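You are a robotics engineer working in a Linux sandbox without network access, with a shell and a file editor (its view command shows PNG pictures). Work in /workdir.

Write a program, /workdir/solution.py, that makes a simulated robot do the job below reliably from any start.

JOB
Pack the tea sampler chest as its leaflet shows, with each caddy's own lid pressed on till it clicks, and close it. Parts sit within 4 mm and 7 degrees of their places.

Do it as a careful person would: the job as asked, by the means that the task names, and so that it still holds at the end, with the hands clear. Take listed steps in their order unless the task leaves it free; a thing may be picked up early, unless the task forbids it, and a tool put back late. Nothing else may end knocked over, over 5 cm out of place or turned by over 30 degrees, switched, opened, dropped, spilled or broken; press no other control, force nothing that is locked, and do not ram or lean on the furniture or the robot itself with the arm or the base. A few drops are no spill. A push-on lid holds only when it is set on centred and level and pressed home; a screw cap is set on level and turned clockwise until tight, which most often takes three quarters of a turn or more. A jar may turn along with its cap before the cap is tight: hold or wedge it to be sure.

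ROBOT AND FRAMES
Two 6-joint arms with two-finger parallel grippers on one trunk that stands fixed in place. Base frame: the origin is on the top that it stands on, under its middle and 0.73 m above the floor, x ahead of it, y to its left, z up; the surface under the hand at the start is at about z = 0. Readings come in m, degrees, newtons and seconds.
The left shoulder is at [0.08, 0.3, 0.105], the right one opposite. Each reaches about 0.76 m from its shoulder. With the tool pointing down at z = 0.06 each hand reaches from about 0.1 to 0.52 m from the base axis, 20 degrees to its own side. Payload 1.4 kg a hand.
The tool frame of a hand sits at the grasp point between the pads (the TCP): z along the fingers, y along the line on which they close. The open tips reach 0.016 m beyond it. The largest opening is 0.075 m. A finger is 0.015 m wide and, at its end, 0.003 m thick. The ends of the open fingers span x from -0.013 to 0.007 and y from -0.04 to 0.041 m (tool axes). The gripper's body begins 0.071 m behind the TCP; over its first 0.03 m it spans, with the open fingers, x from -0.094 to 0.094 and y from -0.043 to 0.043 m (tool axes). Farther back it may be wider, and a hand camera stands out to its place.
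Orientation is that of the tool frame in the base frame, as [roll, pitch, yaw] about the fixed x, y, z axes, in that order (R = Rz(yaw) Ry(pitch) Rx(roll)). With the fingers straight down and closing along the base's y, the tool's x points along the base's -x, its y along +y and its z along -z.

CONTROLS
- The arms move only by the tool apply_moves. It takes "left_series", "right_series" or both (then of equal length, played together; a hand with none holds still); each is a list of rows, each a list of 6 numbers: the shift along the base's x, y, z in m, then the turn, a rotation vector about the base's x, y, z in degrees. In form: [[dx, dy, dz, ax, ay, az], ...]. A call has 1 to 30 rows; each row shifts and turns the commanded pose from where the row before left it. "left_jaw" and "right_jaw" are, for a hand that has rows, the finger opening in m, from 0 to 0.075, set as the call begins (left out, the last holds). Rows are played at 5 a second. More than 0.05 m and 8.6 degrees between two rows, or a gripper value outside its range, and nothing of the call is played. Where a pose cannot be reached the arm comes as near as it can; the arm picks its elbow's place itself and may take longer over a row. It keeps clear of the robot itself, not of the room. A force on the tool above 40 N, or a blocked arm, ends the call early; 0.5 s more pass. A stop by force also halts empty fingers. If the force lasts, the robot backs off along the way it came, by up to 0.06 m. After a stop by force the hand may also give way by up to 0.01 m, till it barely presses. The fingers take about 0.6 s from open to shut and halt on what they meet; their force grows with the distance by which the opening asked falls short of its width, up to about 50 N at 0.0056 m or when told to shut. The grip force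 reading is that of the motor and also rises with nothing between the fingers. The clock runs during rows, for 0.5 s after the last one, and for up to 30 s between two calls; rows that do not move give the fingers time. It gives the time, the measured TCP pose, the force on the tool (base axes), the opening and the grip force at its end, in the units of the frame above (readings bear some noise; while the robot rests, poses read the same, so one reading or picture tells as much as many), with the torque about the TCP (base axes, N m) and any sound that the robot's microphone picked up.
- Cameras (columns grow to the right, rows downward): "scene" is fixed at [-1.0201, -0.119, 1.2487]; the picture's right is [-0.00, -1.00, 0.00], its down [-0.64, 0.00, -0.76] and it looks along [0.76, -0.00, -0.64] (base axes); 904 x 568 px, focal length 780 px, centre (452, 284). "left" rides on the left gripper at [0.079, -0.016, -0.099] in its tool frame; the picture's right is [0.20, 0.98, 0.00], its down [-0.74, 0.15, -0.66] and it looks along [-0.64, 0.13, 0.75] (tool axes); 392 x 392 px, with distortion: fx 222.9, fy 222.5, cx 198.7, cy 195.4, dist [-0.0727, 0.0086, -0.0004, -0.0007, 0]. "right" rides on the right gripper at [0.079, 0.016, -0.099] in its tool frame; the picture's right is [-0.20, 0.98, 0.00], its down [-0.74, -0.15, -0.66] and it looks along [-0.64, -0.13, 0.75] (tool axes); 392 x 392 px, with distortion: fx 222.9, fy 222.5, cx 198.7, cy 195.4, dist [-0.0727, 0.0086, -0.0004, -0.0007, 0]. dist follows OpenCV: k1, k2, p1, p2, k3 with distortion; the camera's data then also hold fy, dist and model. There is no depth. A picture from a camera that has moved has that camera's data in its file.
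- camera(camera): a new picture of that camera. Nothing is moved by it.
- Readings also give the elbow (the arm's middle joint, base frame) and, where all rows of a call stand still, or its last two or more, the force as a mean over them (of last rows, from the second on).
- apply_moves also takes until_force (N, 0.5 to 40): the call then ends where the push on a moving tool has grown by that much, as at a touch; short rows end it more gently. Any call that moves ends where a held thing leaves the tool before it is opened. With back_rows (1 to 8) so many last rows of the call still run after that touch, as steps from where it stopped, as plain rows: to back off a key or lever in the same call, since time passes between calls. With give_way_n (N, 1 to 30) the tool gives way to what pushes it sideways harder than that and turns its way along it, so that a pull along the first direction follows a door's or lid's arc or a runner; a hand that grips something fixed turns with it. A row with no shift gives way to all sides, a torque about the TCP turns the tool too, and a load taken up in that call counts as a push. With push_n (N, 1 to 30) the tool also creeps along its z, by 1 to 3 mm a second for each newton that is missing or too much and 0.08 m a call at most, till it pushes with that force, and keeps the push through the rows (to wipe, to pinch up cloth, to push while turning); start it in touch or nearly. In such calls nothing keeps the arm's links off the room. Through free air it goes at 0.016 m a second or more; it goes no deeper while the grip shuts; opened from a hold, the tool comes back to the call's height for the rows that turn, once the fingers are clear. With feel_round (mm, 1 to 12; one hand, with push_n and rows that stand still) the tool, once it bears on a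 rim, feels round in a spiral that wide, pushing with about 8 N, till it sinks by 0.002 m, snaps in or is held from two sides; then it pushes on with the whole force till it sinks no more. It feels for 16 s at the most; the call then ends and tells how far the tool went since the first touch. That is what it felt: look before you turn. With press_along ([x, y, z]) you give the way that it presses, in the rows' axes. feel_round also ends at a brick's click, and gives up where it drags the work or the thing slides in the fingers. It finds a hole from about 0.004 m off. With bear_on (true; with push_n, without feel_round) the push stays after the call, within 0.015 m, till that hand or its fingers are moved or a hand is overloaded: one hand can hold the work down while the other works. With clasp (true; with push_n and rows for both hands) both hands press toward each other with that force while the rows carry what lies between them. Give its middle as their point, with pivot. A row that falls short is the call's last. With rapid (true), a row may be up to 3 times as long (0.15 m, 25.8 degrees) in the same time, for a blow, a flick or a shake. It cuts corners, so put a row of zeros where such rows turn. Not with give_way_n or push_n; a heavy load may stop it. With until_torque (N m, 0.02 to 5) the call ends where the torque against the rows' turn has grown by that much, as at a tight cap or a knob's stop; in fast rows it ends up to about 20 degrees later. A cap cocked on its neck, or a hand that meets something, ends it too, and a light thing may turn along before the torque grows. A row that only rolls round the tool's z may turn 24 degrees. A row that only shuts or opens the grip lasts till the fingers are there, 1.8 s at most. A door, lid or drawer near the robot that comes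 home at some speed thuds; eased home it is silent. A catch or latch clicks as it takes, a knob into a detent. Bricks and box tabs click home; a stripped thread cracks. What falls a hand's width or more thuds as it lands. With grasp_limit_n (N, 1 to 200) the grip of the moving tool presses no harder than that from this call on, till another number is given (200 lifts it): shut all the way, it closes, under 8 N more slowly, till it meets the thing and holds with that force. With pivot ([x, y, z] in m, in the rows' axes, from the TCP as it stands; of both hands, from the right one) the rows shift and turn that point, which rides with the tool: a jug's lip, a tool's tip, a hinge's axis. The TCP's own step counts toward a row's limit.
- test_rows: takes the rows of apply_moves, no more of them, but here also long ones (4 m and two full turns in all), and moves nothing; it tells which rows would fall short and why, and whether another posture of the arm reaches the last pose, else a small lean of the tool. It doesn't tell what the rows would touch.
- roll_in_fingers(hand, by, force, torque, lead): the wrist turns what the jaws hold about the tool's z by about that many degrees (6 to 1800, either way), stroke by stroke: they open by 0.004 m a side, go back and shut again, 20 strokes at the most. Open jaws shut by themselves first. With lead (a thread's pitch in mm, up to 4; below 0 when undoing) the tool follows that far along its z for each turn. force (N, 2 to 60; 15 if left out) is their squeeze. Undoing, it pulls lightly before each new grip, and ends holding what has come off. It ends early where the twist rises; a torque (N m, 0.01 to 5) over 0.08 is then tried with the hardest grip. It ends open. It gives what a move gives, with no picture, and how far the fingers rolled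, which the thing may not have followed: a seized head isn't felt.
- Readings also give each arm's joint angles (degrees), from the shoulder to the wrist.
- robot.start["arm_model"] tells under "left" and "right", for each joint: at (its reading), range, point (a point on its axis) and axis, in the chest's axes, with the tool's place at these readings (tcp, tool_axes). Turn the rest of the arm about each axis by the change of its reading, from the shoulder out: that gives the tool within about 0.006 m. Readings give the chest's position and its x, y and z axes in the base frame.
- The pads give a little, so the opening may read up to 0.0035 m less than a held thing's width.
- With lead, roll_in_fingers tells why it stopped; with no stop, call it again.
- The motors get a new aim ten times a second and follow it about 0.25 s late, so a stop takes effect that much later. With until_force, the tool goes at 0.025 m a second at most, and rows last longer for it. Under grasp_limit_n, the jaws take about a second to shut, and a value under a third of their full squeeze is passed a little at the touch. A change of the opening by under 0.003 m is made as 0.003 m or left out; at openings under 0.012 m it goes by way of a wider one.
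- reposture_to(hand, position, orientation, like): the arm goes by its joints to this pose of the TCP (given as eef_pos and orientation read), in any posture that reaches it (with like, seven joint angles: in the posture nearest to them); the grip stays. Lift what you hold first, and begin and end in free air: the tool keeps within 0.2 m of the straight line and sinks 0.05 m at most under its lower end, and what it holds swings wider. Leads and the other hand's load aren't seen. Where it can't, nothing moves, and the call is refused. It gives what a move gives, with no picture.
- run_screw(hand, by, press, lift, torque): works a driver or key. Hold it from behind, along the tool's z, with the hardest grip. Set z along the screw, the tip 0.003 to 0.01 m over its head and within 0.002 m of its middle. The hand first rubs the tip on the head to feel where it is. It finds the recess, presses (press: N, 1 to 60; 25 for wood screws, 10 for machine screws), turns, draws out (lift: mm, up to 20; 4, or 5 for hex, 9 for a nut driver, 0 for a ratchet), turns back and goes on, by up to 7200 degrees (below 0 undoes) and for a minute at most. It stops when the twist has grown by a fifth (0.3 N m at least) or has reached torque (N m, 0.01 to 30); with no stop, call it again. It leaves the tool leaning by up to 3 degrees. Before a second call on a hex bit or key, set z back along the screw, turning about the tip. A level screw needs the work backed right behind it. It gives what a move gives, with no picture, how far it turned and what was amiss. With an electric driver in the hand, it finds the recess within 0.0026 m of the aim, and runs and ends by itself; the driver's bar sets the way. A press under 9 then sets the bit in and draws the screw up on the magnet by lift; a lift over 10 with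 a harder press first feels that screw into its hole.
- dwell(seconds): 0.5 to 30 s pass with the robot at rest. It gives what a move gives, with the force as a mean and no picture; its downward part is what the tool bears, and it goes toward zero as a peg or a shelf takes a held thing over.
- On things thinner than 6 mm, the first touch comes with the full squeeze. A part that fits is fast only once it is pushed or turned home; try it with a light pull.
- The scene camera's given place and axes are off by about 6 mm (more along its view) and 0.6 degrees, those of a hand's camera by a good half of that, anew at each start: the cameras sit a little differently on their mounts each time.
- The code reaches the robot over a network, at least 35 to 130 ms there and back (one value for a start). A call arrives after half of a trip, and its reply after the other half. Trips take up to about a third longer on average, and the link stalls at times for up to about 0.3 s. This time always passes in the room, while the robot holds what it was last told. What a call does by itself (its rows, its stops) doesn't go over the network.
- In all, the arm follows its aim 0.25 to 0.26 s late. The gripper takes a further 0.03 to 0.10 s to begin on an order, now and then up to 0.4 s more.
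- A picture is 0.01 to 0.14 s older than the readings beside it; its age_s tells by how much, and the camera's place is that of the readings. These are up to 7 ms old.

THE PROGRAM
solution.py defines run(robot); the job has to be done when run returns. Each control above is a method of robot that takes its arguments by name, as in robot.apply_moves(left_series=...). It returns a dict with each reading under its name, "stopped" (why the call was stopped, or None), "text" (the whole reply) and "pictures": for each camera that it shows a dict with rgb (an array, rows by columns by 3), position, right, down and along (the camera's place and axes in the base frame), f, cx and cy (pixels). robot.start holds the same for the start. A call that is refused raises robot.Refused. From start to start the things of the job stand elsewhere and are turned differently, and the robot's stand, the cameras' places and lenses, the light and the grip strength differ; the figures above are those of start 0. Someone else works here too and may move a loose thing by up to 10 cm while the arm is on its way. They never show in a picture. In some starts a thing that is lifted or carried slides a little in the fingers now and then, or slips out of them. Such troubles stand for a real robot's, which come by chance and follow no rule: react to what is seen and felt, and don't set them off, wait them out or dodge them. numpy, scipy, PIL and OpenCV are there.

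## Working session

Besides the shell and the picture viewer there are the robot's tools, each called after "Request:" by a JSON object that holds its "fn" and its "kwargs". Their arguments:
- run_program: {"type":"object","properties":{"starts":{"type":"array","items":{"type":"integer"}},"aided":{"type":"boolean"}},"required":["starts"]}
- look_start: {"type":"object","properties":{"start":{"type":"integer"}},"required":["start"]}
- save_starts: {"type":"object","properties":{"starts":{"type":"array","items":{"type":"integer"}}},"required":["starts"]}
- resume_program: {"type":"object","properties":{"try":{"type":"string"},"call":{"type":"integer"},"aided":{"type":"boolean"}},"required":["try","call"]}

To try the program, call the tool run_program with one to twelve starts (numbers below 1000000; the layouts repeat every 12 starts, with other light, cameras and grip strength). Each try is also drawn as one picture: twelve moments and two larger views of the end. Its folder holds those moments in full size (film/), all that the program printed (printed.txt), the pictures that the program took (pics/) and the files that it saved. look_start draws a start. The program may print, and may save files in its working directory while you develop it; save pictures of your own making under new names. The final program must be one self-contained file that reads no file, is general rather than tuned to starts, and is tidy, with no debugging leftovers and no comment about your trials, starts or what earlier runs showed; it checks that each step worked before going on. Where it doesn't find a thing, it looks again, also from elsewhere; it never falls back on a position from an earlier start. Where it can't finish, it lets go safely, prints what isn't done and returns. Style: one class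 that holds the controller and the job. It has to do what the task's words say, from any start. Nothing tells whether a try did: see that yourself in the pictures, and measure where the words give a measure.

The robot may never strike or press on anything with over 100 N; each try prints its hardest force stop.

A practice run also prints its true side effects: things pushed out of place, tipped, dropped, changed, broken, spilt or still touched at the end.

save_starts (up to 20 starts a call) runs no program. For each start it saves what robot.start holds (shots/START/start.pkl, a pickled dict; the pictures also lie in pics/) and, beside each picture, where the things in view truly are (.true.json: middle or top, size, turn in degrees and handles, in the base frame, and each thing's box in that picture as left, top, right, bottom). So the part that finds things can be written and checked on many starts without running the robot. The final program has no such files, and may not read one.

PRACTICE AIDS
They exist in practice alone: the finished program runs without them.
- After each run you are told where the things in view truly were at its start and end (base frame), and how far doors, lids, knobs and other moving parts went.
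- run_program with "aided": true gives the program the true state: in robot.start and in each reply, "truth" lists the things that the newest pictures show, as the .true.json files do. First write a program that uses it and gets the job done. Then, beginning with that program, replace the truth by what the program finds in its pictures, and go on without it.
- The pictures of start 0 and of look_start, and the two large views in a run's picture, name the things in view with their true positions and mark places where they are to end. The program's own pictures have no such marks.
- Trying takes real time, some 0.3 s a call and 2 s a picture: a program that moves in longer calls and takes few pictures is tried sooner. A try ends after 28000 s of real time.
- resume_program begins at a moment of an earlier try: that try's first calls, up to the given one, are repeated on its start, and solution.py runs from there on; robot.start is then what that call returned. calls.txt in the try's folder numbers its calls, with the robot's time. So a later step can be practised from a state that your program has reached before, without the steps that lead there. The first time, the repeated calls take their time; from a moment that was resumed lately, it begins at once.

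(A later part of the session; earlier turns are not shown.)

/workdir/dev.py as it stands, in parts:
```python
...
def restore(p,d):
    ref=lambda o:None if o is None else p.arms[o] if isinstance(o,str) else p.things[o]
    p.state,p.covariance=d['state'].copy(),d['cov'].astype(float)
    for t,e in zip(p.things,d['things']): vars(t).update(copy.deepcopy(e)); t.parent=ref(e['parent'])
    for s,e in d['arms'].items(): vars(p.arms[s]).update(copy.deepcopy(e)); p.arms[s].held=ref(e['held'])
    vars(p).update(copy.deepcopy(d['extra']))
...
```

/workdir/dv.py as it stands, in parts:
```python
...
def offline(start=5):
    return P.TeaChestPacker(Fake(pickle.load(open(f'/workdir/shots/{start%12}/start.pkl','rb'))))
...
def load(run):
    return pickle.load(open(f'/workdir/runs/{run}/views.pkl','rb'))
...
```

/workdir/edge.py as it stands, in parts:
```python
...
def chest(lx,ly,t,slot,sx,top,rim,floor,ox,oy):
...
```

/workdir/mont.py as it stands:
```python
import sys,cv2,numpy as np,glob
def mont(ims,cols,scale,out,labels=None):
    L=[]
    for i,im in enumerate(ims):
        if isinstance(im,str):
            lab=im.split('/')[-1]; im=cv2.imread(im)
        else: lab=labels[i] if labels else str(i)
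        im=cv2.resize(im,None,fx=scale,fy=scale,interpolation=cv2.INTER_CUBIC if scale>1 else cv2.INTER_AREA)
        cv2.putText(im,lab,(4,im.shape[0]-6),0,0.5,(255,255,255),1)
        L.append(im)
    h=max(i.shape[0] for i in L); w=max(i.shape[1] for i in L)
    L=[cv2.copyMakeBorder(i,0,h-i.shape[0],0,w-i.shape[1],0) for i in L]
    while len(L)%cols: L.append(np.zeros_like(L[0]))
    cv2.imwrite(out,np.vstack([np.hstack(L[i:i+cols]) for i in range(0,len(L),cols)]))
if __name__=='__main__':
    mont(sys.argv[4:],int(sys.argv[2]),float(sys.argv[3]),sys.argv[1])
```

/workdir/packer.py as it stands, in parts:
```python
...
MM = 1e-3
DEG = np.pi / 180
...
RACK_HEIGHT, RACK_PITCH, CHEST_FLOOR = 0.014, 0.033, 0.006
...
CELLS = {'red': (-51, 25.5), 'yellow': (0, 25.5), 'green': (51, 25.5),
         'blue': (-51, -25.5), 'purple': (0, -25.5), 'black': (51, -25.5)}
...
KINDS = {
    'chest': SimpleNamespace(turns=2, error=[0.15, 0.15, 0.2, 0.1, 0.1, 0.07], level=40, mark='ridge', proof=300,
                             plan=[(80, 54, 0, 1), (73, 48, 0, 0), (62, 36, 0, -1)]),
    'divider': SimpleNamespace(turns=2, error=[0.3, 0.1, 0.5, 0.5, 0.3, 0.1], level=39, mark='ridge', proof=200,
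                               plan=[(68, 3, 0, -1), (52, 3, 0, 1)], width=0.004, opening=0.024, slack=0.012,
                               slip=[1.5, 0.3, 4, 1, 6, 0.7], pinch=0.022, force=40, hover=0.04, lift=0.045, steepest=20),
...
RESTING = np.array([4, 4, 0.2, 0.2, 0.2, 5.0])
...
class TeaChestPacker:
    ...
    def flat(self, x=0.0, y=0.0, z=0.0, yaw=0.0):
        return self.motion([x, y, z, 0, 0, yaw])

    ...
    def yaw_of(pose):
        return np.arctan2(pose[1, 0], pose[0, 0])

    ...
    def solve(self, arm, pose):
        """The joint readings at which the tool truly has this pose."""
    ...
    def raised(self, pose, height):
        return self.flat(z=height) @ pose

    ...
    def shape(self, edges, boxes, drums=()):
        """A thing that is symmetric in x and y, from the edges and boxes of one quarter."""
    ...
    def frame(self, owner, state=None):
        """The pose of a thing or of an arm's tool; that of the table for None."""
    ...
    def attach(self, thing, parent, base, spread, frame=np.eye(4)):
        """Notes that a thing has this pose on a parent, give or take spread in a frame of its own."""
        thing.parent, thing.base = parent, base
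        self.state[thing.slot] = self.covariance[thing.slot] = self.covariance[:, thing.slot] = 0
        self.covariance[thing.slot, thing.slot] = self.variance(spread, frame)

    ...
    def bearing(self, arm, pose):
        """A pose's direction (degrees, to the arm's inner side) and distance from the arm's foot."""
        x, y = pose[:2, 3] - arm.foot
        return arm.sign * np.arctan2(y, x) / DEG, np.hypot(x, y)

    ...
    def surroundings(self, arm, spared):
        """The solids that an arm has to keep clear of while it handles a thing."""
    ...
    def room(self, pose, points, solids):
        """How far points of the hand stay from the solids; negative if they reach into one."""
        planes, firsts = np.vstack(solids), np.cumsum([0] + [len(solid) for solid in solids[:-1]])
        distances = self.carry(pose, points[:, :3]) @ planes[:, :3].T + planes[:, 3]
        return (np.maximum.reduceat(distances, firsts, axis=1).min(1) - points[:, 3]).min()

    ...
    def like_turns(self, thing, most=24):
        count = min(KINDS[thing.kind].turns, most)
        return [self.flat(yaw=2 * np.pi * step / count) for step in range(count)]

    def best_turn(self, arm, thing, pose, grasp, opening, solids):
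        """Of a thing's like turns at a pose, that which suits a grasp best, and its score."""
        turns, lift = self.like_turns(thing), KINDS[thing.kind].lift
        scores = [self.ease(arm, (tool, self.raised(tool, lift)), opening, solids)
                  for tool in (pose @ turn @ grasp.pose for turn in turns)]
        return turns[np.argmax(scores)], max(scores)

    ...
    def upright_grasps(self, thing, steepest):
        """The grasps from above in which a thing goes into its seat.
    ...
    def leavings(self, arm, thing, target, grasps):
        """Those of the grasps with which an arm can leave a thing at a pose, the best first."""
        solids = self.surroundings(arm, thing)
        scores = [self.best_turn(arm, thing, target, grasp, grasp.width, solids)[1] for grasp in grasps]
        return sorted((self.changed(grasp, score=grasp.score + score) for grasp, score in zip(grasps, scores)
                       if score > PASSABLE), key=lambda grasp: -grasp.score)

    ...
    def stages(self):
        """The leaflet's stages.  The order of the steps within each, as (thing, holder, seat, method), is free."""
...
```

View /workdir/runs/027_start48/film.png

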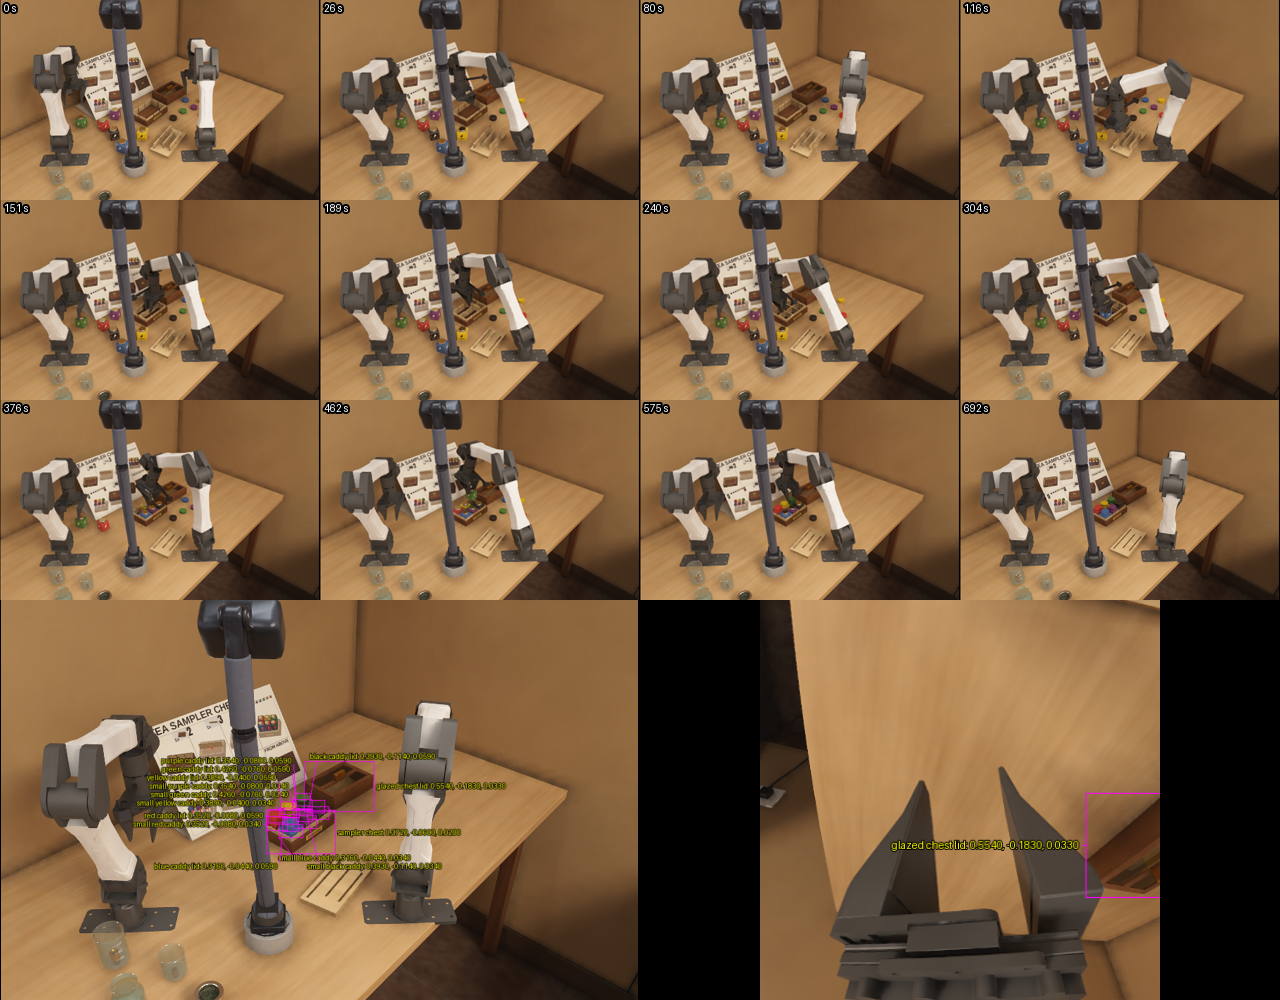

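```bash
cd /workdir && cat dv.py; cat ov.py; ls runs | tr '\n' ' '; grep -n "def plan" -A32 packer_v4.py
```

```text
# dev helpers: offline packer, overlays, dimension fits
import pickle,numpy as np,cv2,importlib,copy
import packer as P
from packer import *
from mont import mont
np.set_printoptions(precision=2,suppress=True,linewidth=170)
class Fake:
    def __init__(s,start): s.start=start; s.pic=None
    def camera(s,camera): return {'pictures':{camera:s.pic}}
def offline(start=5):
    return P.TeaChestPacker(Fake(pickle.load(open(f'/workdir/shots/{start%12}/start.pkl','rb'))))
def show(p,arm,joints,play,gap,pic):
    arm.joints,arm.play,arm.gap=joints,play,gap; p.robot.pic=pic
    v=p.take_picture(arm); v.raw=pic['rgb']; return v
def overlay(p,v,items,scale=2,crop=None,gamma=.8):
    """items: (thing,pose or None)"""
    im=cv2.resize((255*(v.raw[:,:,::-1]/255.)**gamma).astype(np.uint8),None,fx=scale,fy=scale,interpolation=cv2.INTER_CUBIC)
    cols=[(0,255,0),(255,255,0),(0,255,0),(255,0,255),(255,0,255)]+[(255,255,255)]*3
    for t,M in items:
        if M is None: M=p.seen_from(v.arm,t)
        pts,_,_,cu=p.visible_edges(v,p.assembly(t),M,p.obstacles(v,t))
        for u,c in zip((p.project(v,pts)+.5)*scale-.5,cu): cv2.circle(im,(int(u[0]*16),int(u[1]*16)),12,cols[c],-1,cv2.LINE_AA,4)
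    if crop:
        t,M=items[0]
        if M is None: M=p.seen_from(v.arm,t)
        c=(p.project(v,p.carry(M,[[0,0,t.shape.size[2]*.6 if hasattr(t.shape,'size') else 0]]))[0]*scale).astype(int); r=int(crop*scale)
        c=np.clip(c,0,im.shape[0]); im=cv2.copyMakeBorder(im,r,r,r,r,0)[c[1]:c[1]+2*r,c[0]:c[0]+2*r]
    return im
def tthing(p,name):
    w=name.split()
    if name=='sampler chest': return p.chest
    if name=='glazed chest lid': return p.cover
    if name=='long divider': return p.dividers[0]
    if name=='short divider': return p.dividers[1]
    if name.endswith('caddy lid'): return p.lids[w[0]]
    if name.endswith('caddy'): return p.caddies[w[1]]
def tpose(p,t): return p.flat(*t['centre'][:2],t['foot_top_z'][0],t['yaw']*DEG)
def cov(p,arm,t): return p.uncertainty(arm,t)
def load(run):
    return pickle.load(open(f'/workdir/runs/{run}/views.pkl','rb'))
def replay(p,V,full=False):
    e=V['snap']['arms'][V['side']]
    if full:
        import dev; dev.restore(p,V['snap'])
    return show(p,p.arms[V['side']],e['joints'],e['play'],e['gap'],V['pic'])
def mk(p,t,gap=None):
    if t.kind=='jaws': return p.jaws_shape(gap)
    if t.kind=='divider': return p.divider_shape(P.D['dl'] if 'long' in t.name else P.D['ds'])
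    return getattr(p,t.kind+'_shape')()
def adj(M):
    R=M[:3,:3]; x,y,z=M[:3,3]; K=np.array([[0,-z,y],[z,0,-x],[-y,x,0]]); return np.block([[R,K@R],[np.zeros((3,3)),R]])
def dimfit(p,obs,free,reaches=(5,4,3,2,2,2),camsd=(.5,.12),thingsd=(10,10,.3,.2,.2,10)):
    """obs: list of (view,cam pose,thing). Things' bases are changed."""
    views=list({id(v):v for v,_,_ in obs}.values()); things=list({id(t):t for _,_,t in obs}.values())
    vi={id(v):i for i,v in enumerate(views)}; ti={id(t):i for i,t in enumerate(things)}
    nd=len(free); n=nd+6*len(views)+6*len(things); x=np.zeros(n)
    pr=np.r_[np.full(nd,1/9.),np.tile(1/np.square(np.repeat(camsd,3)*MM_DEG),len(views)),np.tile(1/np.square(np.array(thingsd)*MM_DEG),len(things))]
    W={id(t):p.frame(t) for t in things}; OB={(id(v),id(t)):o for v,_,t in obs for o in [v.obst[id(t)]]}
    for R in reaches:
        A=np.diag(pr); b=-pr*x; b[:nd]=0; res=[]
        for v,C,t in obs:
            sv=slice(nd+6*vi[id(v)],nd+6*vi[id(v)]+6); st=slice(nd+6*len(views)+6*ti[id(t)],nd+6*len(views)+6*ti[id(t)]+6)
            M=p.motion(x[sv])@inv(C)@W[id(t)]@p.motion(x[st]); ob=OB[id(v),id(t)]
            t.shape=mk(p,t,v.gap); off,rows,w=p.find_edges(v,t,M,ob,R)
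            if len(off)==0: continue
            p0=p.visible_edges(v,t,M,ob)[0]; J=np.zeros((len(off),n)); ok=True
            for k,name in enumerate(free):
                P.D[name]+=1e-4; t.shape=mk(p,t,v.gap); p1=p.visible_edges(v,t,M,ob)[0]; P.D[name]-=1e-4
                if len(p1)!=len(p0): ok=False; break
                J[:,k]=(((p1-p0)@M[:3,:3])*rows[:,:3]).sum(1)/1e-4
            if not ok: continue
            J[:,sv]=rows@adj(inv(M)); J[:,st]=rows; w=w/(1+(off/(.25*R))**2)/(.25*R)**2/4
            A+=J.T@(J*w[:,None]); b+=J.T@(w*off); res.append(off[w>0])
        d=np.linalg.solve(A,b); x+=d
        for k,name in enumerate(free): P.D[name]+=d[k]
    sd=np.sqrt(np.diag(inv(A)))
    print({k:(round(float(P.D[k]),2),round(float(s),2)) for k,s in zip(free,sd)},'mad',np.median(abs(np.concatenate(res))).round(2))
    out=[]
    for v,C,t in obs:
        i=nd+6*vi[id(v)]; j=nd+6*len(views)+6*ti[id(t)]; t.shape=mk(p,t,v.gap); out.append((v,t,p.motion(x[i:i+6])@inv(C)@W[id(t)]@p.motion(x[j:j+6])))
    return out

def truths(V):
    T={}
    for v in V:
        for t in v['truth'] or []:
            k=t['name']
            if k=='short divider' and any(o['name']==k and abs(np.subtract(o['centre'],t['centre'])).max()>.01 for o in T.values() if o is T.get(k)): k+='2'
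            T.setdefault(k,t)
    return T
def errors(p,T,G=np.eye(4)):
    """estimated minus true, in the thing's frame; G: true->est"""
    out={}
    for t in p.things:
        if t.base is None: continue
        c=[x for x in T.values() if tthing(p,x['name']) is not None and tthing(p,x['name']).name==t.name]
        if not c: continue
        E=p.frame(t); M=min((G@tpose(p,x) for x in c),key=lambda M:norm(M[:2,3]-E[:2,3]))
        out[t.name+('2' if t is p.dividers[2] else '')]=p.vector(inv(p.nearest_turn(t,M,E))@E)/MM_DEG
    return out
# ov.py run scale crop(y0,y1,x0,x1) idx:thingindex,...
from dv import *
import sys
run=sys.argv[1]; sc=float(sys.argv[2]); y0,y1,x0,x1=[int(int(a)*sc) for a in sys.argv[3].split(',')]
V=load(run); p=offline(0); ims=[]; labs=[]
for a in sys.argv[4:]:
    i,_,ts=a.partition(':'); v=replay(p,V[int(i)],True); its=[]
    for t in ts.split(','):
        if t:
            th=p.things[int(t.rstrip('t'))]
            if t.endswith('t'): p.track(v,th)
            its.append((th,None))
    ims.append(overlay(p,v,its,sc)[y0:y1,x0:x1]); labs.append(a)
mont(ims,max(1,min(len(ims),1500//(x1-x0))),1,'v/a.png',labs)
002_start1 003_start1 004_start1 004_start2 004_start6 005_start1 006_start5 007_start5 008_start12 008_start13 008_start14 008_start15 008_start16 008_start17 008_start18 008_start19 008_start20 008_start21 008_start22 008_start23 009_start12 009_start14 010_start14 011_start14 012_start14 012_start15 013_start15 014_start15 015_start15 016_start15 017_start15 018_start15 019_start24 019_start25 019_start26 019_start27 020_start28 020_start29 020_start30 020_start31 020_start32 020_start36 021_start33 021_start34 021_start35 021_start37 021_start38 021_start39 021_start42 021_start44 022_start12 022_start15 022_start17 022_start19 023_start37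 024_start17 025_start17 026_start15 027_start48 027_start49 1180:    def plan(self, arm, thing, source, target, steepest):
1181-        """The easiest grasp for taking a thing from one pose to another, or None."""
1182-        kind, solids, ways = KINDS[thing.kind], self.surroundings(arm, thing), []
1183-        for tilt in range(0, steepest + 1, 5):
1184-            corner = 7 * MM * (np.cos(tilt * DEG) + abs(np.sin(tilt * DEG)) - 1)
1185-            grasp = self.hand_pose([thing.handhold, 0, kind.pinch + corner], 0, tilt * DEG) @ self.flat(z=-PINCH)
1186-            turn, taking = self.best_turn(arm, thing, source, grasp, kind.opening, solids)
1187-            leaving = self.best_turn(arm, thing, target, grasp, kind.width, solids)[1]
1188-            if min(taking, leaving) > -20:
1189-                ways.append(SimpleNamespace(grasp=grasp, turn=turn, tilt=tilt, score=taking + leaving - 0.4 * tilt))
1190-        return max(ways, key=lambda way: way.score, default=None)
1191-
1192-    # ------------------------------------------------------------------ taking and leaving
1193-
1194-    def gripping(self, arm, thing):
1195-        return abs(arm.gap - KINDS[thing.kind].width + 1.5 * MM) < 2.4 * MM + 0.02 * arm.gap
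1196-
1197-    def take(self, arm, thing, target, steepest):
1198-        """Takes a thing so that it can be put at a target.  Tells whether the hand holds it."""
1199-        kind = KINDS[thing.kind]
1200-        for _ in range(4):
1201-            way = self.plan(arm, thing, self.frame(thing), target, steepest)
1202-            if way is None:
1203-                return False
1204-            hover = self.raised(self.frame(thing) @ way.turn @ way.grasp, kind.hover)
1205-            self.travel(arm, hover, **{arm.side + '_jaw': kind.opening})
1206-            if not self.sight(self.take_picture(arm), thing):
1207-                self.locate(thing, arm)
1208-            goal = self.frame(thing) @ way.turn @ way.grasp
1209-            miss = self.difference(self.raised(goal, kind.hover), self.tool(arm))
1210-            if norm(miss[:3]) < 10 * MM and norm(miss[3:]) < 8 * DEG:
1211-                break
1212-        else:
```

```bash
cd /workdir && cat > t50.py <<'E'
from dv import *
import dev,sys,glob,os
for run in sorted(glob.glob('runs/0[12]*')):
    if not os.path.exists(run+'/marks.pkl'): continue
    M=pickle.load(open(run+'/marks.pkl','rb'))
    if 'done 15' not in M: continue
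    p=offline(0); dev.restore(p,M['done 15'][1]); t=p.cover
    src=p.frame(t); tg=p.frame(p.chest)@p.flat(z=.03); sol=p.surroundings(p.right,t)
    out=[]
    for g in p.upright_grasps(t,35):
        out.append('%.0f/%.0f'%(p.best_turn(p.right,t,src,g,g.opening,sol)[1],p.best_turn(p.right,t,tg,g,g.width,sol)[1]))
    print(run[5:],int(run.split('start')[1])%12,' '.join(out))
E
python t50.py
```

```text
017_start15 3 -1057/21 -1057/21 -1057/20 -1057/20 -1057/20 -1057/19 -1057/19 19/18
020_start28 4 -1057/18 -1057/18 -1057/18 -1057/17 -1057/17 -1057/16 -1057/15 -1057/14
020_start29 5 -1016/21 -1057/21 -1057/20 -1057/19 16/19 19/18 19/18 19/17
020_start31 7 -1057/20 -1057/20 -1057/19 -1057/19 -1057/18 19/18 19/17 18/16
021_start33 9 -1057/21 -1057/20 -1057/20 -1057/19 -1057/19 -1057/18 -1057/17 -1057/17
021_start34 10 -1021/21 -1057/21 -1057/20 -1057/20 17/19 19/18 19/18 18/17
021_start35 11 -1007/21 -1057/20 -1057/20 -1057/19 17/19 19/18 18/18 18/17
021_start38 2 -1057/19 -1057/20 -1057/19 -1057/19 -1057/18 -1057/18 -1057/17 -1057/17
021_start42 6 -1057/17 -1057/17 -1057/18 -1057/18 -1057/18 -1057/18 -1057/17 -1057/17
023_start37 1 -1057/21 -1057/21 -1057/20 -1057/20 -1057/19 19/19 19/18 18/18
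```

```bash
cd /workdir && cat > t50.py <<'E'
from dv import *
import dev,sys,glob,os
for run in sorted(glob.glob('runs/0[12]*')):
    if not os.path.exists(run+'/marks.pkl'): continue
    M=pickle.load(open(run+'/marks.pkl','rb'))
    if 'surveyed' not in M or run<'runs/019': continue
    p=offline(0); dev.restore(p,M['surveyed'][1]); t=p.cover
    for o in p.things[1:-1]: o.base=None
    src=p.frame(t); tg=p.frame(p.chest)@p.flat(z=.03); sol=p.surroundings(p.right,t)
    out=[]
    for g in p.upright_grasps(t,55):
        out.append('%.0f/%.0f'%(max(-99,p.best_turn(p.right,t,src,g,g.opening,sol)[1]),p.best_turn(p.right,t,tg,g,g.width,sol)[1]))
    print(run[5:],int(run.split('start')[1])%12,src[:2,3].round(2),' '.join(out))
E
python t50.py; tail -5 runs/020_start36/dev.txt;  tail -5 runs/019_start24/dev.txt
```

```text
019_start24 0 [ 0.6 -0.2] -99/-1002 -99/-1004 -99/-1002 -99/-1001 -99/-1000 -99/-999 -99/13 17/12 17/12 17/11 2/-999 -19/-1001
019_start25 1 [ 0.6 -0.3] -99/21 -99/21 -99/20 -99/20 -99/19 19/19 19/18 18/18 18/17 18/17 17/16 15/16
019_start26 2 [ 0.6 -0.3] -99/19 -99/20 -99/20 -99/19 -99/18 -99/18 -99/17 -99/17 -99/16 17/16 17/15 16/14
019_start27 3 [ 0.6 -0.3] -99/21 -99/21 -99/20 -99/20 -99/20 -99/19 -99/19 19/18 18/18 18/17 18/16 17/16
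020_start28 4 [ 0.6 -0.3] -99/17 -99/17 -99/17 -99/17 -99/16 -99/16 -99/15 14/13 17/12 17/-1000 17/-1002 16/-1005
020_start29 5 [ 0.6 -0.3] -99/21 -99/21 -99/20 -99/20 -99/19 19/18 19/18 18/17 18/17 18/16 17/15 17/15
020_start30 6 [ 0.6 -0.3] -99/17 -99/17 -99/18 -99/18 -99/18 -99/18 -99/17 -99/17 -99/16 17/16 17/15 16/13
020_start31 7 [ 0.6 -0.2] -99/19 -99/20 -99/19 -99/19 -99/18 19/18 19/17 18/17 18/16 18/15 15/14 4/11
020_start32 8 [ 0.6 -0.3] -99/20 -99/20 -99/19 -99/19 -99/18 16/17 19/15 18/13 18/-999 18/-1002 17/-1004 17/-1008
020_start36 0 [ 0.6 -0.2] -99/-1002 -99/-1003 -99/-1002 -99/-1001 -99/-1000 -99/-999 -99/13 17/13 17/12 17/11 3/-999 -16/-1001
021_start33 9 [ 0.6 -0.3] -99/21 -99/20 -99/20 -99/19 -99/19 -99/18 -99/17 -99/17 18/16 18/16 17/15 17/15
021_start34 10 [ 0.6 -0.3] -99/21 -99/20 -99/20 -99/19 18/19 19/18 19/18 19/17 18/17 18/16 17/15 17/15
021_start35 11 [ 0.5 -0.2] -99/21 -99/20 -99/20 -99/19 18/19 19/18 18/18 18/17 17/17 17/16 4/15 -1/15
021_start37 1 [ 0.6 -0.3] -99/21 -99/21 -99/20 -99/20 -99/19 19/19 19/18 18/18 18/17 18/17 17/16 16/16
021_start38 2 [ 0.6 -0.3] -99/19 -99/20 -99/20 -99/19 -99/18 -99/18 -99/17 -99/17 -99/16 17/16 17/15 16/14
021_start39 3 [ 0.6 -0.3] -99/21 -99/21 -99/20 -99/20 -99/20 -99/19 -99/19 19/18 18/18 18/17 18/16 18/16
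021_start42 6 [ 0.6 -0.3] -99/17 -99/17 -99/18 -99/19 -99/18 -99/18 -99/17 -99/17 -99/16 17/16 17/15 16/13
021_start44 8 [ 0.6 -0.3] -99/18 -99/17 -99/16 -99/15 -99/14 17/-999 19/-1001 18/-1003 18/-1005 18/-1008 4/-1011 -45/-1015
022_start12 0 [ 0.6 -0.2] -99/-1002 -99/-1003 -99/-1002 -99/-1001 -99/-1000 -99/-999 -99/13 18/13 17/12 17/11 3/-999 -16/-1001
022_start15 3 [ 0.6 -0.3] -99/19 -99/21 -99/20 -99/20 -99/19 -99/19 -99/19 19/18 18/18 18/17 10/17 -0/16
022_start17 5 [ 0.6 -0.3] -99/21 -99/21 -99/20 -99/20 -99/19 19/18 19/18 18/17 18/17 18/16 17/15 17/15
022_start19 7 [ 0.6 -0.2] -99/19 -99/20 -99/19 -99/19 -99/18 19/18 19/17 18/17 18/16 18/15 14/14 2/11
   #235 to [0. 0. 2.] -> [ 0.1 -0.5  4.7  0.1 -0.1 -0. ] F [2.2 0.1 1.2]
   #237 jaw 48 -> 48.2 0.1
   v70 track chest True n216 s0.88 e1038 [ 0.2 -0.2 -0.1 -0.1 -0.1 -0. ]
   v70 track green caddy False n54 s0.48 e131 [-0. -0.  0.  0.  0. -0.]
FAILED the green caddy is not seated
   #167 jaw 48 -> 48.0 0.1
   v51 track red caddy True n107 s0.84 e435 [-1.3 -0.2  0.1  0.   0.   0. ]
  plan right red caddy None
  relay red caddy
FAILED the red caddy is out of reach
```

```bash
cd /workdir && cat > t51.py <<'E'
from dv import *
import dev,sys,glob,os
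for run in ['022_start12','021_start44','020_start28']:
    M=pickle.load(open('runs/'+run+'/marks.pkl','rb'))
    p=offline(0); dev.restore(p,M['surveyed'][1]); t=p.cover
    tg=p.frame(p.chest)@p.flat(z=.03); print(run,tg[:2,3],p.yaw_of(tg)/DEG,p.state[p.right.slot][:6])
    for g in p.upright_grasps(t,45)[::3]:
        for turn in p.like_turns(t):
            print(round(-g.score/.4),*[(p.solve(p.right,p.raised(tg@turn@g.pose,h))/DEG).round().astype(int) for h in (0,.038,.05)])
E
python t51.py; python - <<'E'
import pickle
s=pickle.load(open('/workdir/shots/0/start.pkl','rb'))
print([j['range'] for j in s['arm_model']['right']['joints']] if 'joints' in s['arm_model']['right'] else s['arm_model']['right'])
E
```

```text
022_start12 [ 0.4 -0.1] -40.613604678302856 [ 0.   0.4 -0.4 -1.5  0.8  1. ]
0 [ 31  31  72  78   0 -72] [ 31  32  62  87   0 -72] [ 31  33  58  91   0 -72]
0 [43 27 79 76  0 95] [43 27 70 85  0 95] [43 27 66 88  0 95]
15 [ 37  27  77  74 -15 -78] [ 37  28  67  83 -15 -78] [ 37  28  64  86 -15 -78]
15 [ 36  30  73  83  15 103] [ 36  31  63  92  15 103] [ 36  31  59  95  15 103]
30 [ 44  25  81  72 -31 -85] [ 44  26  72  81 -31 -85] [ 44  26  68  84 -31 -85]
30 [ 30  35  66  92  28 111] [ 30  37  54 101  28 111] [ 30  38  50 105  28 111]
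45 [ 50  26  83  73 -46 -92] [ 50  26  75  81 -46 -92] [ 50  26  72  84 -46 -92]
45 [ 25  44  56 105  40 122] [ 25  46  44 115  40 122] [ 25  48  38 119  40 122]
021_start44 [ 0.4 -0.2] -72.36050100241881 [-0.   0.2  0.4 -0.9  1.3  3. ]
0 [  9  14  97  70  -1 -84] [  9  13  89  79  -1 -84] [  9  14  86  82  -1 -84]
0 [24 13 97 70 -1 80] [24 13 89 79 -1 80] [24 13 86 82 -1 80]
15 [ 17  13  96  71 -16 -92] [ 17  13  88  80 -16 -92] [ 17  13  85  83 -16 -92]
15 [16 13 96 72 14 89] [16 13 88 81 14 89] [16 13 85 84 14 89]
30 [  25   15   95   75  -31 -102] [  25   14   87   84  -31 -102] [  25   15   84   86  -31 -102]
30 [ 8 16 94 77 29 98] [ 8 15 86 85 29 98] [ 8 15 83 88 29 98]
45 [  33   20   93   82  -45 -113] [  32   19   86   90  -45 -113] [  32   19   83   93  -45 -113]
45 [  1  21  92  84  42 110] [  1  20  84  93  42 110] [  1  21  81  96  42 110]
020_start28 [ 0.4 -0.2] -56.64366858583935 [ 0.   0.6  0.3 -1.4  0.3 -0.8]
0 [ 17  17  93  72   0 -73] [ 17  16  85  80   0 -73] [ 17  17  82  83   0 -73]
0 [32 14 97 71  1 92] [32 13 88 80  1 92] [32 14 86 82  1 92]
15 [ 25  14  95  70 -15 -80] [ 25  14  87  79 -15 -80] [ 25  14  84  82 -15 -80]
15 [ 24  15  93  75  15 101] [ 24  15  85  84  15 101] [ 24  15  82  87  15 101]
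30 [ 33  14  97  71 -30 -89] [ 33  13  88  79 -30 -88] [ 33  13  85  82 -30 -88]
30 [ 17  20  89  83  29 110] [ 16  20  80  91  29 110] [ 16  20  77  94  29 110]
45 [ 40  17  97  75 -44 -99] [ 40  16  89  83 -45 -99] [ 40  16  87  86 -45 -99]
45 [ 10  27  84  93  41 123] [ 10  27  76 101  41 123] [ 10  27  73 104  41 123]
{'at': [0.43, 26.19, 0.0, 73.24, 82.67, 89.68, 0.52], 'range': [[-148.0, 173.0], [-88.0, 118.0], [0.0, 0.0], [2.0, 175.0], [-88.0, 88.0], [2.0, 178.0], [-118.0, 118.0]], 'point': [[0.06, -0.3, -0.0409], [0.08, -0.2998, 0.0], [0.08, -0.2998, 0.0], [0.1965, -0.299, 0.2369], [0.448, -0.2971, 0.256], [0.4848, -0.2968, 0.1806], [0.444, -0.2969, 0.1467]], 'axis': [[0.0, 0.0, 1.0], [-0.0075, 1.0, 0.0], [0.0, 0.0, 0.0], [-0.0075, 1.0, 0.0], [-0.0075, 1.0, 0.0], [-0.9993, -0.0075, 0.0367], [-0.0367, 0.0053, -0.9993]], 'slides': [False, False, False, False, False, False, False], 'tcp': [0.3952, -0.2962, 0.0175], 'tool_axes': [[-0.9993, 0.0017, 0.0368], [0.0019, 1.0, 0.0052], [-0.0367, 0.0053, -0.9993]]}
```

```bash
cd /workdir && cat moved.py; python moved.py runs/019* runs/020* runs/021* runs/022* 2>&1 | tail -30 | cut -c1-220
```

```text
import pickle,glob,sys,numpy as np,os
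for r in sorted(sum((glob.glob('runs/'+a) for a in sys.argv[1:]),[])):
    if not os.path.exists(r+'/views.pkl'): continue
    V=pickle.load(open(r+'/views.pkl','rb')); last={}
    L={n:x for n,_,_,x in pickle.load(open(r+'/log.pkl','rb'))} if os.path.exists(r+'/log.pkl') else {}
    for i,v in enumerate(V):
        for t in v['truth'] or []:
            k=t['name']
            if 'short' in k: continue
            if k in last:
                j,o=last[k]; d=np.subtract(t['centre'],o['centre'])
                if np.hypot(*d[:2])>.015 and abs(d[2])<.002:
                    print(r,k,'views',j,i,'calls',V[j]['n'],v['n'],v['by'][-2:],(d*1000).round(),'yaw',o['yaw'],t['yaw'],'at',o['centre'][:2])
            last[k]=(i,t)
```

```bash
cd /workdir && python moved.py '008*' '012*' '019*' '020*' '021*' '022*' '026*' 2>&1 | grep -v "caddy lid.*set_down" | cut -c6-200 | sed 's/views [0-9]* [0-9]* //; s/small //'
```

```text
008_start14 sampler chest calls 24 26 ['<module>', 'run'] [49. 24.  0.] yaw -52.0 -48.0 at [0.345, -0.195]
008_start14 sampler chest calls 26 29 ['<module>', 'run'] [23. 11.  0.] yaw -48.0 -48.0 at [0.394, -0.171]
019_start27 green caddy calls 186 188 ['attempt', 'take'] [-58. -24.   0.] yaw -25.0 -25.0 at [0.187, 0.094]
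020_start32 sampler chest calls 13 15 ['look_from', 'look_from'] [-72. -51.   0.] yaw -72.0 -70.0 at [0.372, -0.207]
021_start33 glazed chest lid calls 341 350 ['take', 'take'] [-37. -65.   0.] yaw -42.0 -42.0 at [0.625, -0.29]
021_start35 green caddy lid calls 326 334 ['look_from', 'look_from'] [-15.  -1.   0.] yaw -20.0 -2.0 at [0.365, -0.292]
021_start38 red caddy calls 152 159 ['look_from', 'look_from'] [ 11. -12.   0.] yaw -47.0 -55.0 at [0.249, 0.012]
021_start38 red caddy calls 175 181 ['look_from', 'look_from'] [-13.  17.   0.] yaw -54.0 -61.0 at [0.259, 0.0]
021_start42 glazed chest lid calls 369 378 ['look_from', 'look_from'] [-202. -153.    0.] yaw -50.0 -52.0 at [0.623, -0.298]
021_start44 yellow caddy calls 112 118 ['look_from', 'look_from'] [17. -4.  0.] yaw -65.0 -88.0 at [0.25, -0.085]
022_start12 blue caddy calls 128 136 ['look_from', 'look_from'] [103. -87.   0.] yaw -30.0 71.0 at [0.111, 0.056]
022_start12 yellow caddy calls 145 153 ['look_from', 'look_from'] [ 30. -88.   0.] yaw -22.0 -69.0 at [0.326, -0.019]
022_start12 purple caddy lid calls 180 189 ['look_from', 'look_from'] [32. 71.  0.] yaw -62.0 -44.0 at [0.42, -0.307]
022_start15 sampler chest calls 13 15 ['look_from', 'look_from'] [56. 26.  0.] yaw -34.0 -35.0 at [0.312, -0.278]
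022_start15 sampler chest calls 15 17 ['look_from', 'look_from'] [21. 10.  0.] yaw -35.0 -35.0 at [0.368, -0.252]
022_start15 purple caddy lid calls 162 170 ['look_from', 'look_from'] [-13.  40.   0.] yaw -69.0 -56.0 at [0.448, -0.462]
022_start15 green caddy lid calls 179 187 ['look_from', 'look_from'] [ 9. 57.  0.] yaw -64.0 -60.0 at [0.253, -0.416]
022_start15 blue caddy lid calls 196 204 ['look_from', 'look_from'] [17. 23.  0.] yaw -46.0 -49.0 at [0.49, -0.416]
022_start17 black caddy calls 93 102 ['look_from', 'look_from'] [-12.   9.   0.] yaw -36.0 -54.0 at [0.222, -0.028]
022_start17 purple caddy calls 131 139 ['look_from', 'look_from'] [  1. -16.   0.] yaw -47.0 -50.0 at [0.359, -0.104]
022_start17 red caddy lid calls 148 158 ['look_from', 'look_from'] [ 52. -78.   0.] yaw -78.0 -67.0 at [0.404, -0.515]
022_start17 glazed chest lid calls 167 176 ['look_from', 'look_from'] [22. -2.  0.] yaw -52.0 -52.0 at [0.573, -0.334]
022_start17 purple caddy lid calls 167 176 ['look_from', 'look_from'] [-27.  49.   0.] yaw -52.0 10.0 at [0.44, -0.45]
022_start17 yellow caddy lid calls 185 194 ['look_from', 'look_from'] [-61. 154.   0.] yaw -51.0 26.0 at [0.538, -0.476]
022_start19 red caddy lid calls 191 200 ['look_from', 'look_from'] [ 78. 138.   0.] yaw -14.0 -112.0 at [0.45, -0.486]
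026_start15 black caddy calls 78 81 ['hand_over', 'hand_over'] [ 8. 47.  0.] yaw -48.0 -49.0 at [0.209, -0.062]
```

```bash
cd /workdir && cat > t52.py <<'E'
# for chest positions within 10 cm: which seats have no grasp
from dv import *
import dev,sys,glob,os
runs={}
for run in sorted(glob.glob('runs/02[012]*')): runs[int(run.split('start')[1])%12]=run
rng=np.random.default_rng(0)
for L in sorted(runs):
    M=pickle.load(open(runs[L]+'/marks.pkl','rb'))
    p=offline(0); dev.restore(p,M['surveyed'][1]); c0=p.frame(p.chest); st=p.state.copy()
    steps=[s for stage in p.stages() for s in stage]
    out=np.pad(p.chest.shape.edges[::5,:3],((0,0),(0,1))); sol=p.surroundings(p.right,p.chest)
    for o in p.things[1:]: o.base0=o.base; o.base=None
    n=0; bad={}
    for k in range(400):
        a=rng.uniform(0,7); d=rng.uniform(.05,.1) if k>2 else 0
        c=p.flat(d*np.cos(a),d*np.sin(a))@c0
        if k>2 and p.room(p.raised(c,.003),out,sol)<.003: continue
        p.state=st.copy(); p.state[p.right.slot][3]=rng.uniform(-3,3) if k>2 else (k-1)*3
        p.attach(p.chest,None,c,RESTING); n+=1
        for t,h,seat,m in steps:
            if t.kind=='lid': seat=p.flat(*np.multiply(CELLS[t.colour],MM),CHEST_FLOOR)@seat
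            if not p.leavings(p.right,t,c@seat,p.upright_grasps(t,KINDS[t.kind].steepest)): bad.setdefault(t.name,[]).append(round(p.bearing(p.right,c)[1],2))
        if n>=14: break
    print(L,n,c0[:2,3].round(2),{k:[float(x) for x in v] for k,v in bad.items()})
E
time python t52.py
```

```text
0 14 [ 0.4 -0.1] {'chest lid': [0.4, 0.36, 0.48, 0.41, 0.46, 0.4, 0.49, 0.46, 0.48, 0.46, 0.47, 0.45], 'long divider': [0.48, 0.49, 0.48], 'green caddy': [0.48, 0.49, 0.48], 'yellow caddy': [0.49]}
1 14 [ 0.3 -0.2] {}
2 14 [ 0.3 -0.2] {}
3 14 [ 0.4 -0.2] {}
4 14 [ 0.4 -0.2] {'chest lid': [0.42, 0.39, 0.42, 0.4]}
5 14 [ 0.3 -0.2] {}
6 14 [ 0.4 -0.2] {}
7 14 [ 0.3 -0.1] {}
8 14 [ 0.4 -0.2] {'chest lid': [0.38, 0.38, 0.38]}
9 14 [ 0.4 -0.2] {}
10 14 [ 0.3 -0.2] {}
11 14 [ 0.3 -0.1] {}
real	1m51.244s
user	1m50.751s
sys	0m0.640s
```

```bash
cd /workdir && grep -n "chest lid" runs/021_start42/dev.txt | head -20; python - <<'E'
import pickle,cv2,numpy as np
from mont import mont
V=pickle.load(open('runs/021_start42/views.pkl','rb'))
ims=[cv2.resize((255*(v['pic']['rgb'][:,:,::-1]/255.)**.7).astype(np.uint8),None,fx=1,fy=1) for v in V[-9:]]
mont([ims[i] for i in (0,1,3,4,6,7)],3,1,'v/a.png',[str(v['by'][-1]) for v in [V[-9:][i] for i in (0,1,3,4,6,7)]])
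E
```

```text
31:   v10 search chest lid True [ 632.3 -290.7   -0. ]
345:  plan right chest lid None
346:  relay chest lid
347:   v97 track chest lid True n285 s0.65 e827 [-1.5  0.2  0.1 -0.   0.2 -0.1]
348:   v98 track chest lid True n266 s0.62 e1010 [-0.2 -0.6  0.3 -0.1 -0.   0. ]
350:== took chest lid call 373 t 666 real 1374 {'camera': 116, 'apply_moves': 1148}
353:== lost chest lid call 375 t 672 real 1386 {'camera': 116, 'apply_moves': 1157, 'dwell': 2}
355:  locate chest lid
356:   v99 track chest lid False n228 s0.42 e-12 [ 0.  0.  0.  0.  0. -0.]
357:   v99 search chest lid True [ 416.9 -451.5    0. ]
358:  plan right chest lid (10, 35)
359:  plan right chest lid (10, 35)
360:   v100 track chest lid True n268 s0.69 e837 [ 0.4  0.2  0.2  0.2 -0.   0.1]
361:   v101 track chest lid True n250 s0.64 e882 [-0.1  0.5  0.3  0.2  0.   0. ]
363:== took chest lid+ call 387 t 688 real 1409 {'camera': 119, 'apply_moves': 1177, 'dwell': 2}
364:   v102 track chest lid True n266 s0.77 e1105 [ 0.3 -0.1 -0.1 -0.3  0.   0.1]
373:   v103 track chest lid True n266 s0.76 e1132 [ 0. -0. -0. -0.  0. -0.]
387:   v104 track chest lid True n267 s0.86 e1142 [-0.4 -2.9  0.2  0.1  0.4  0.3]
```

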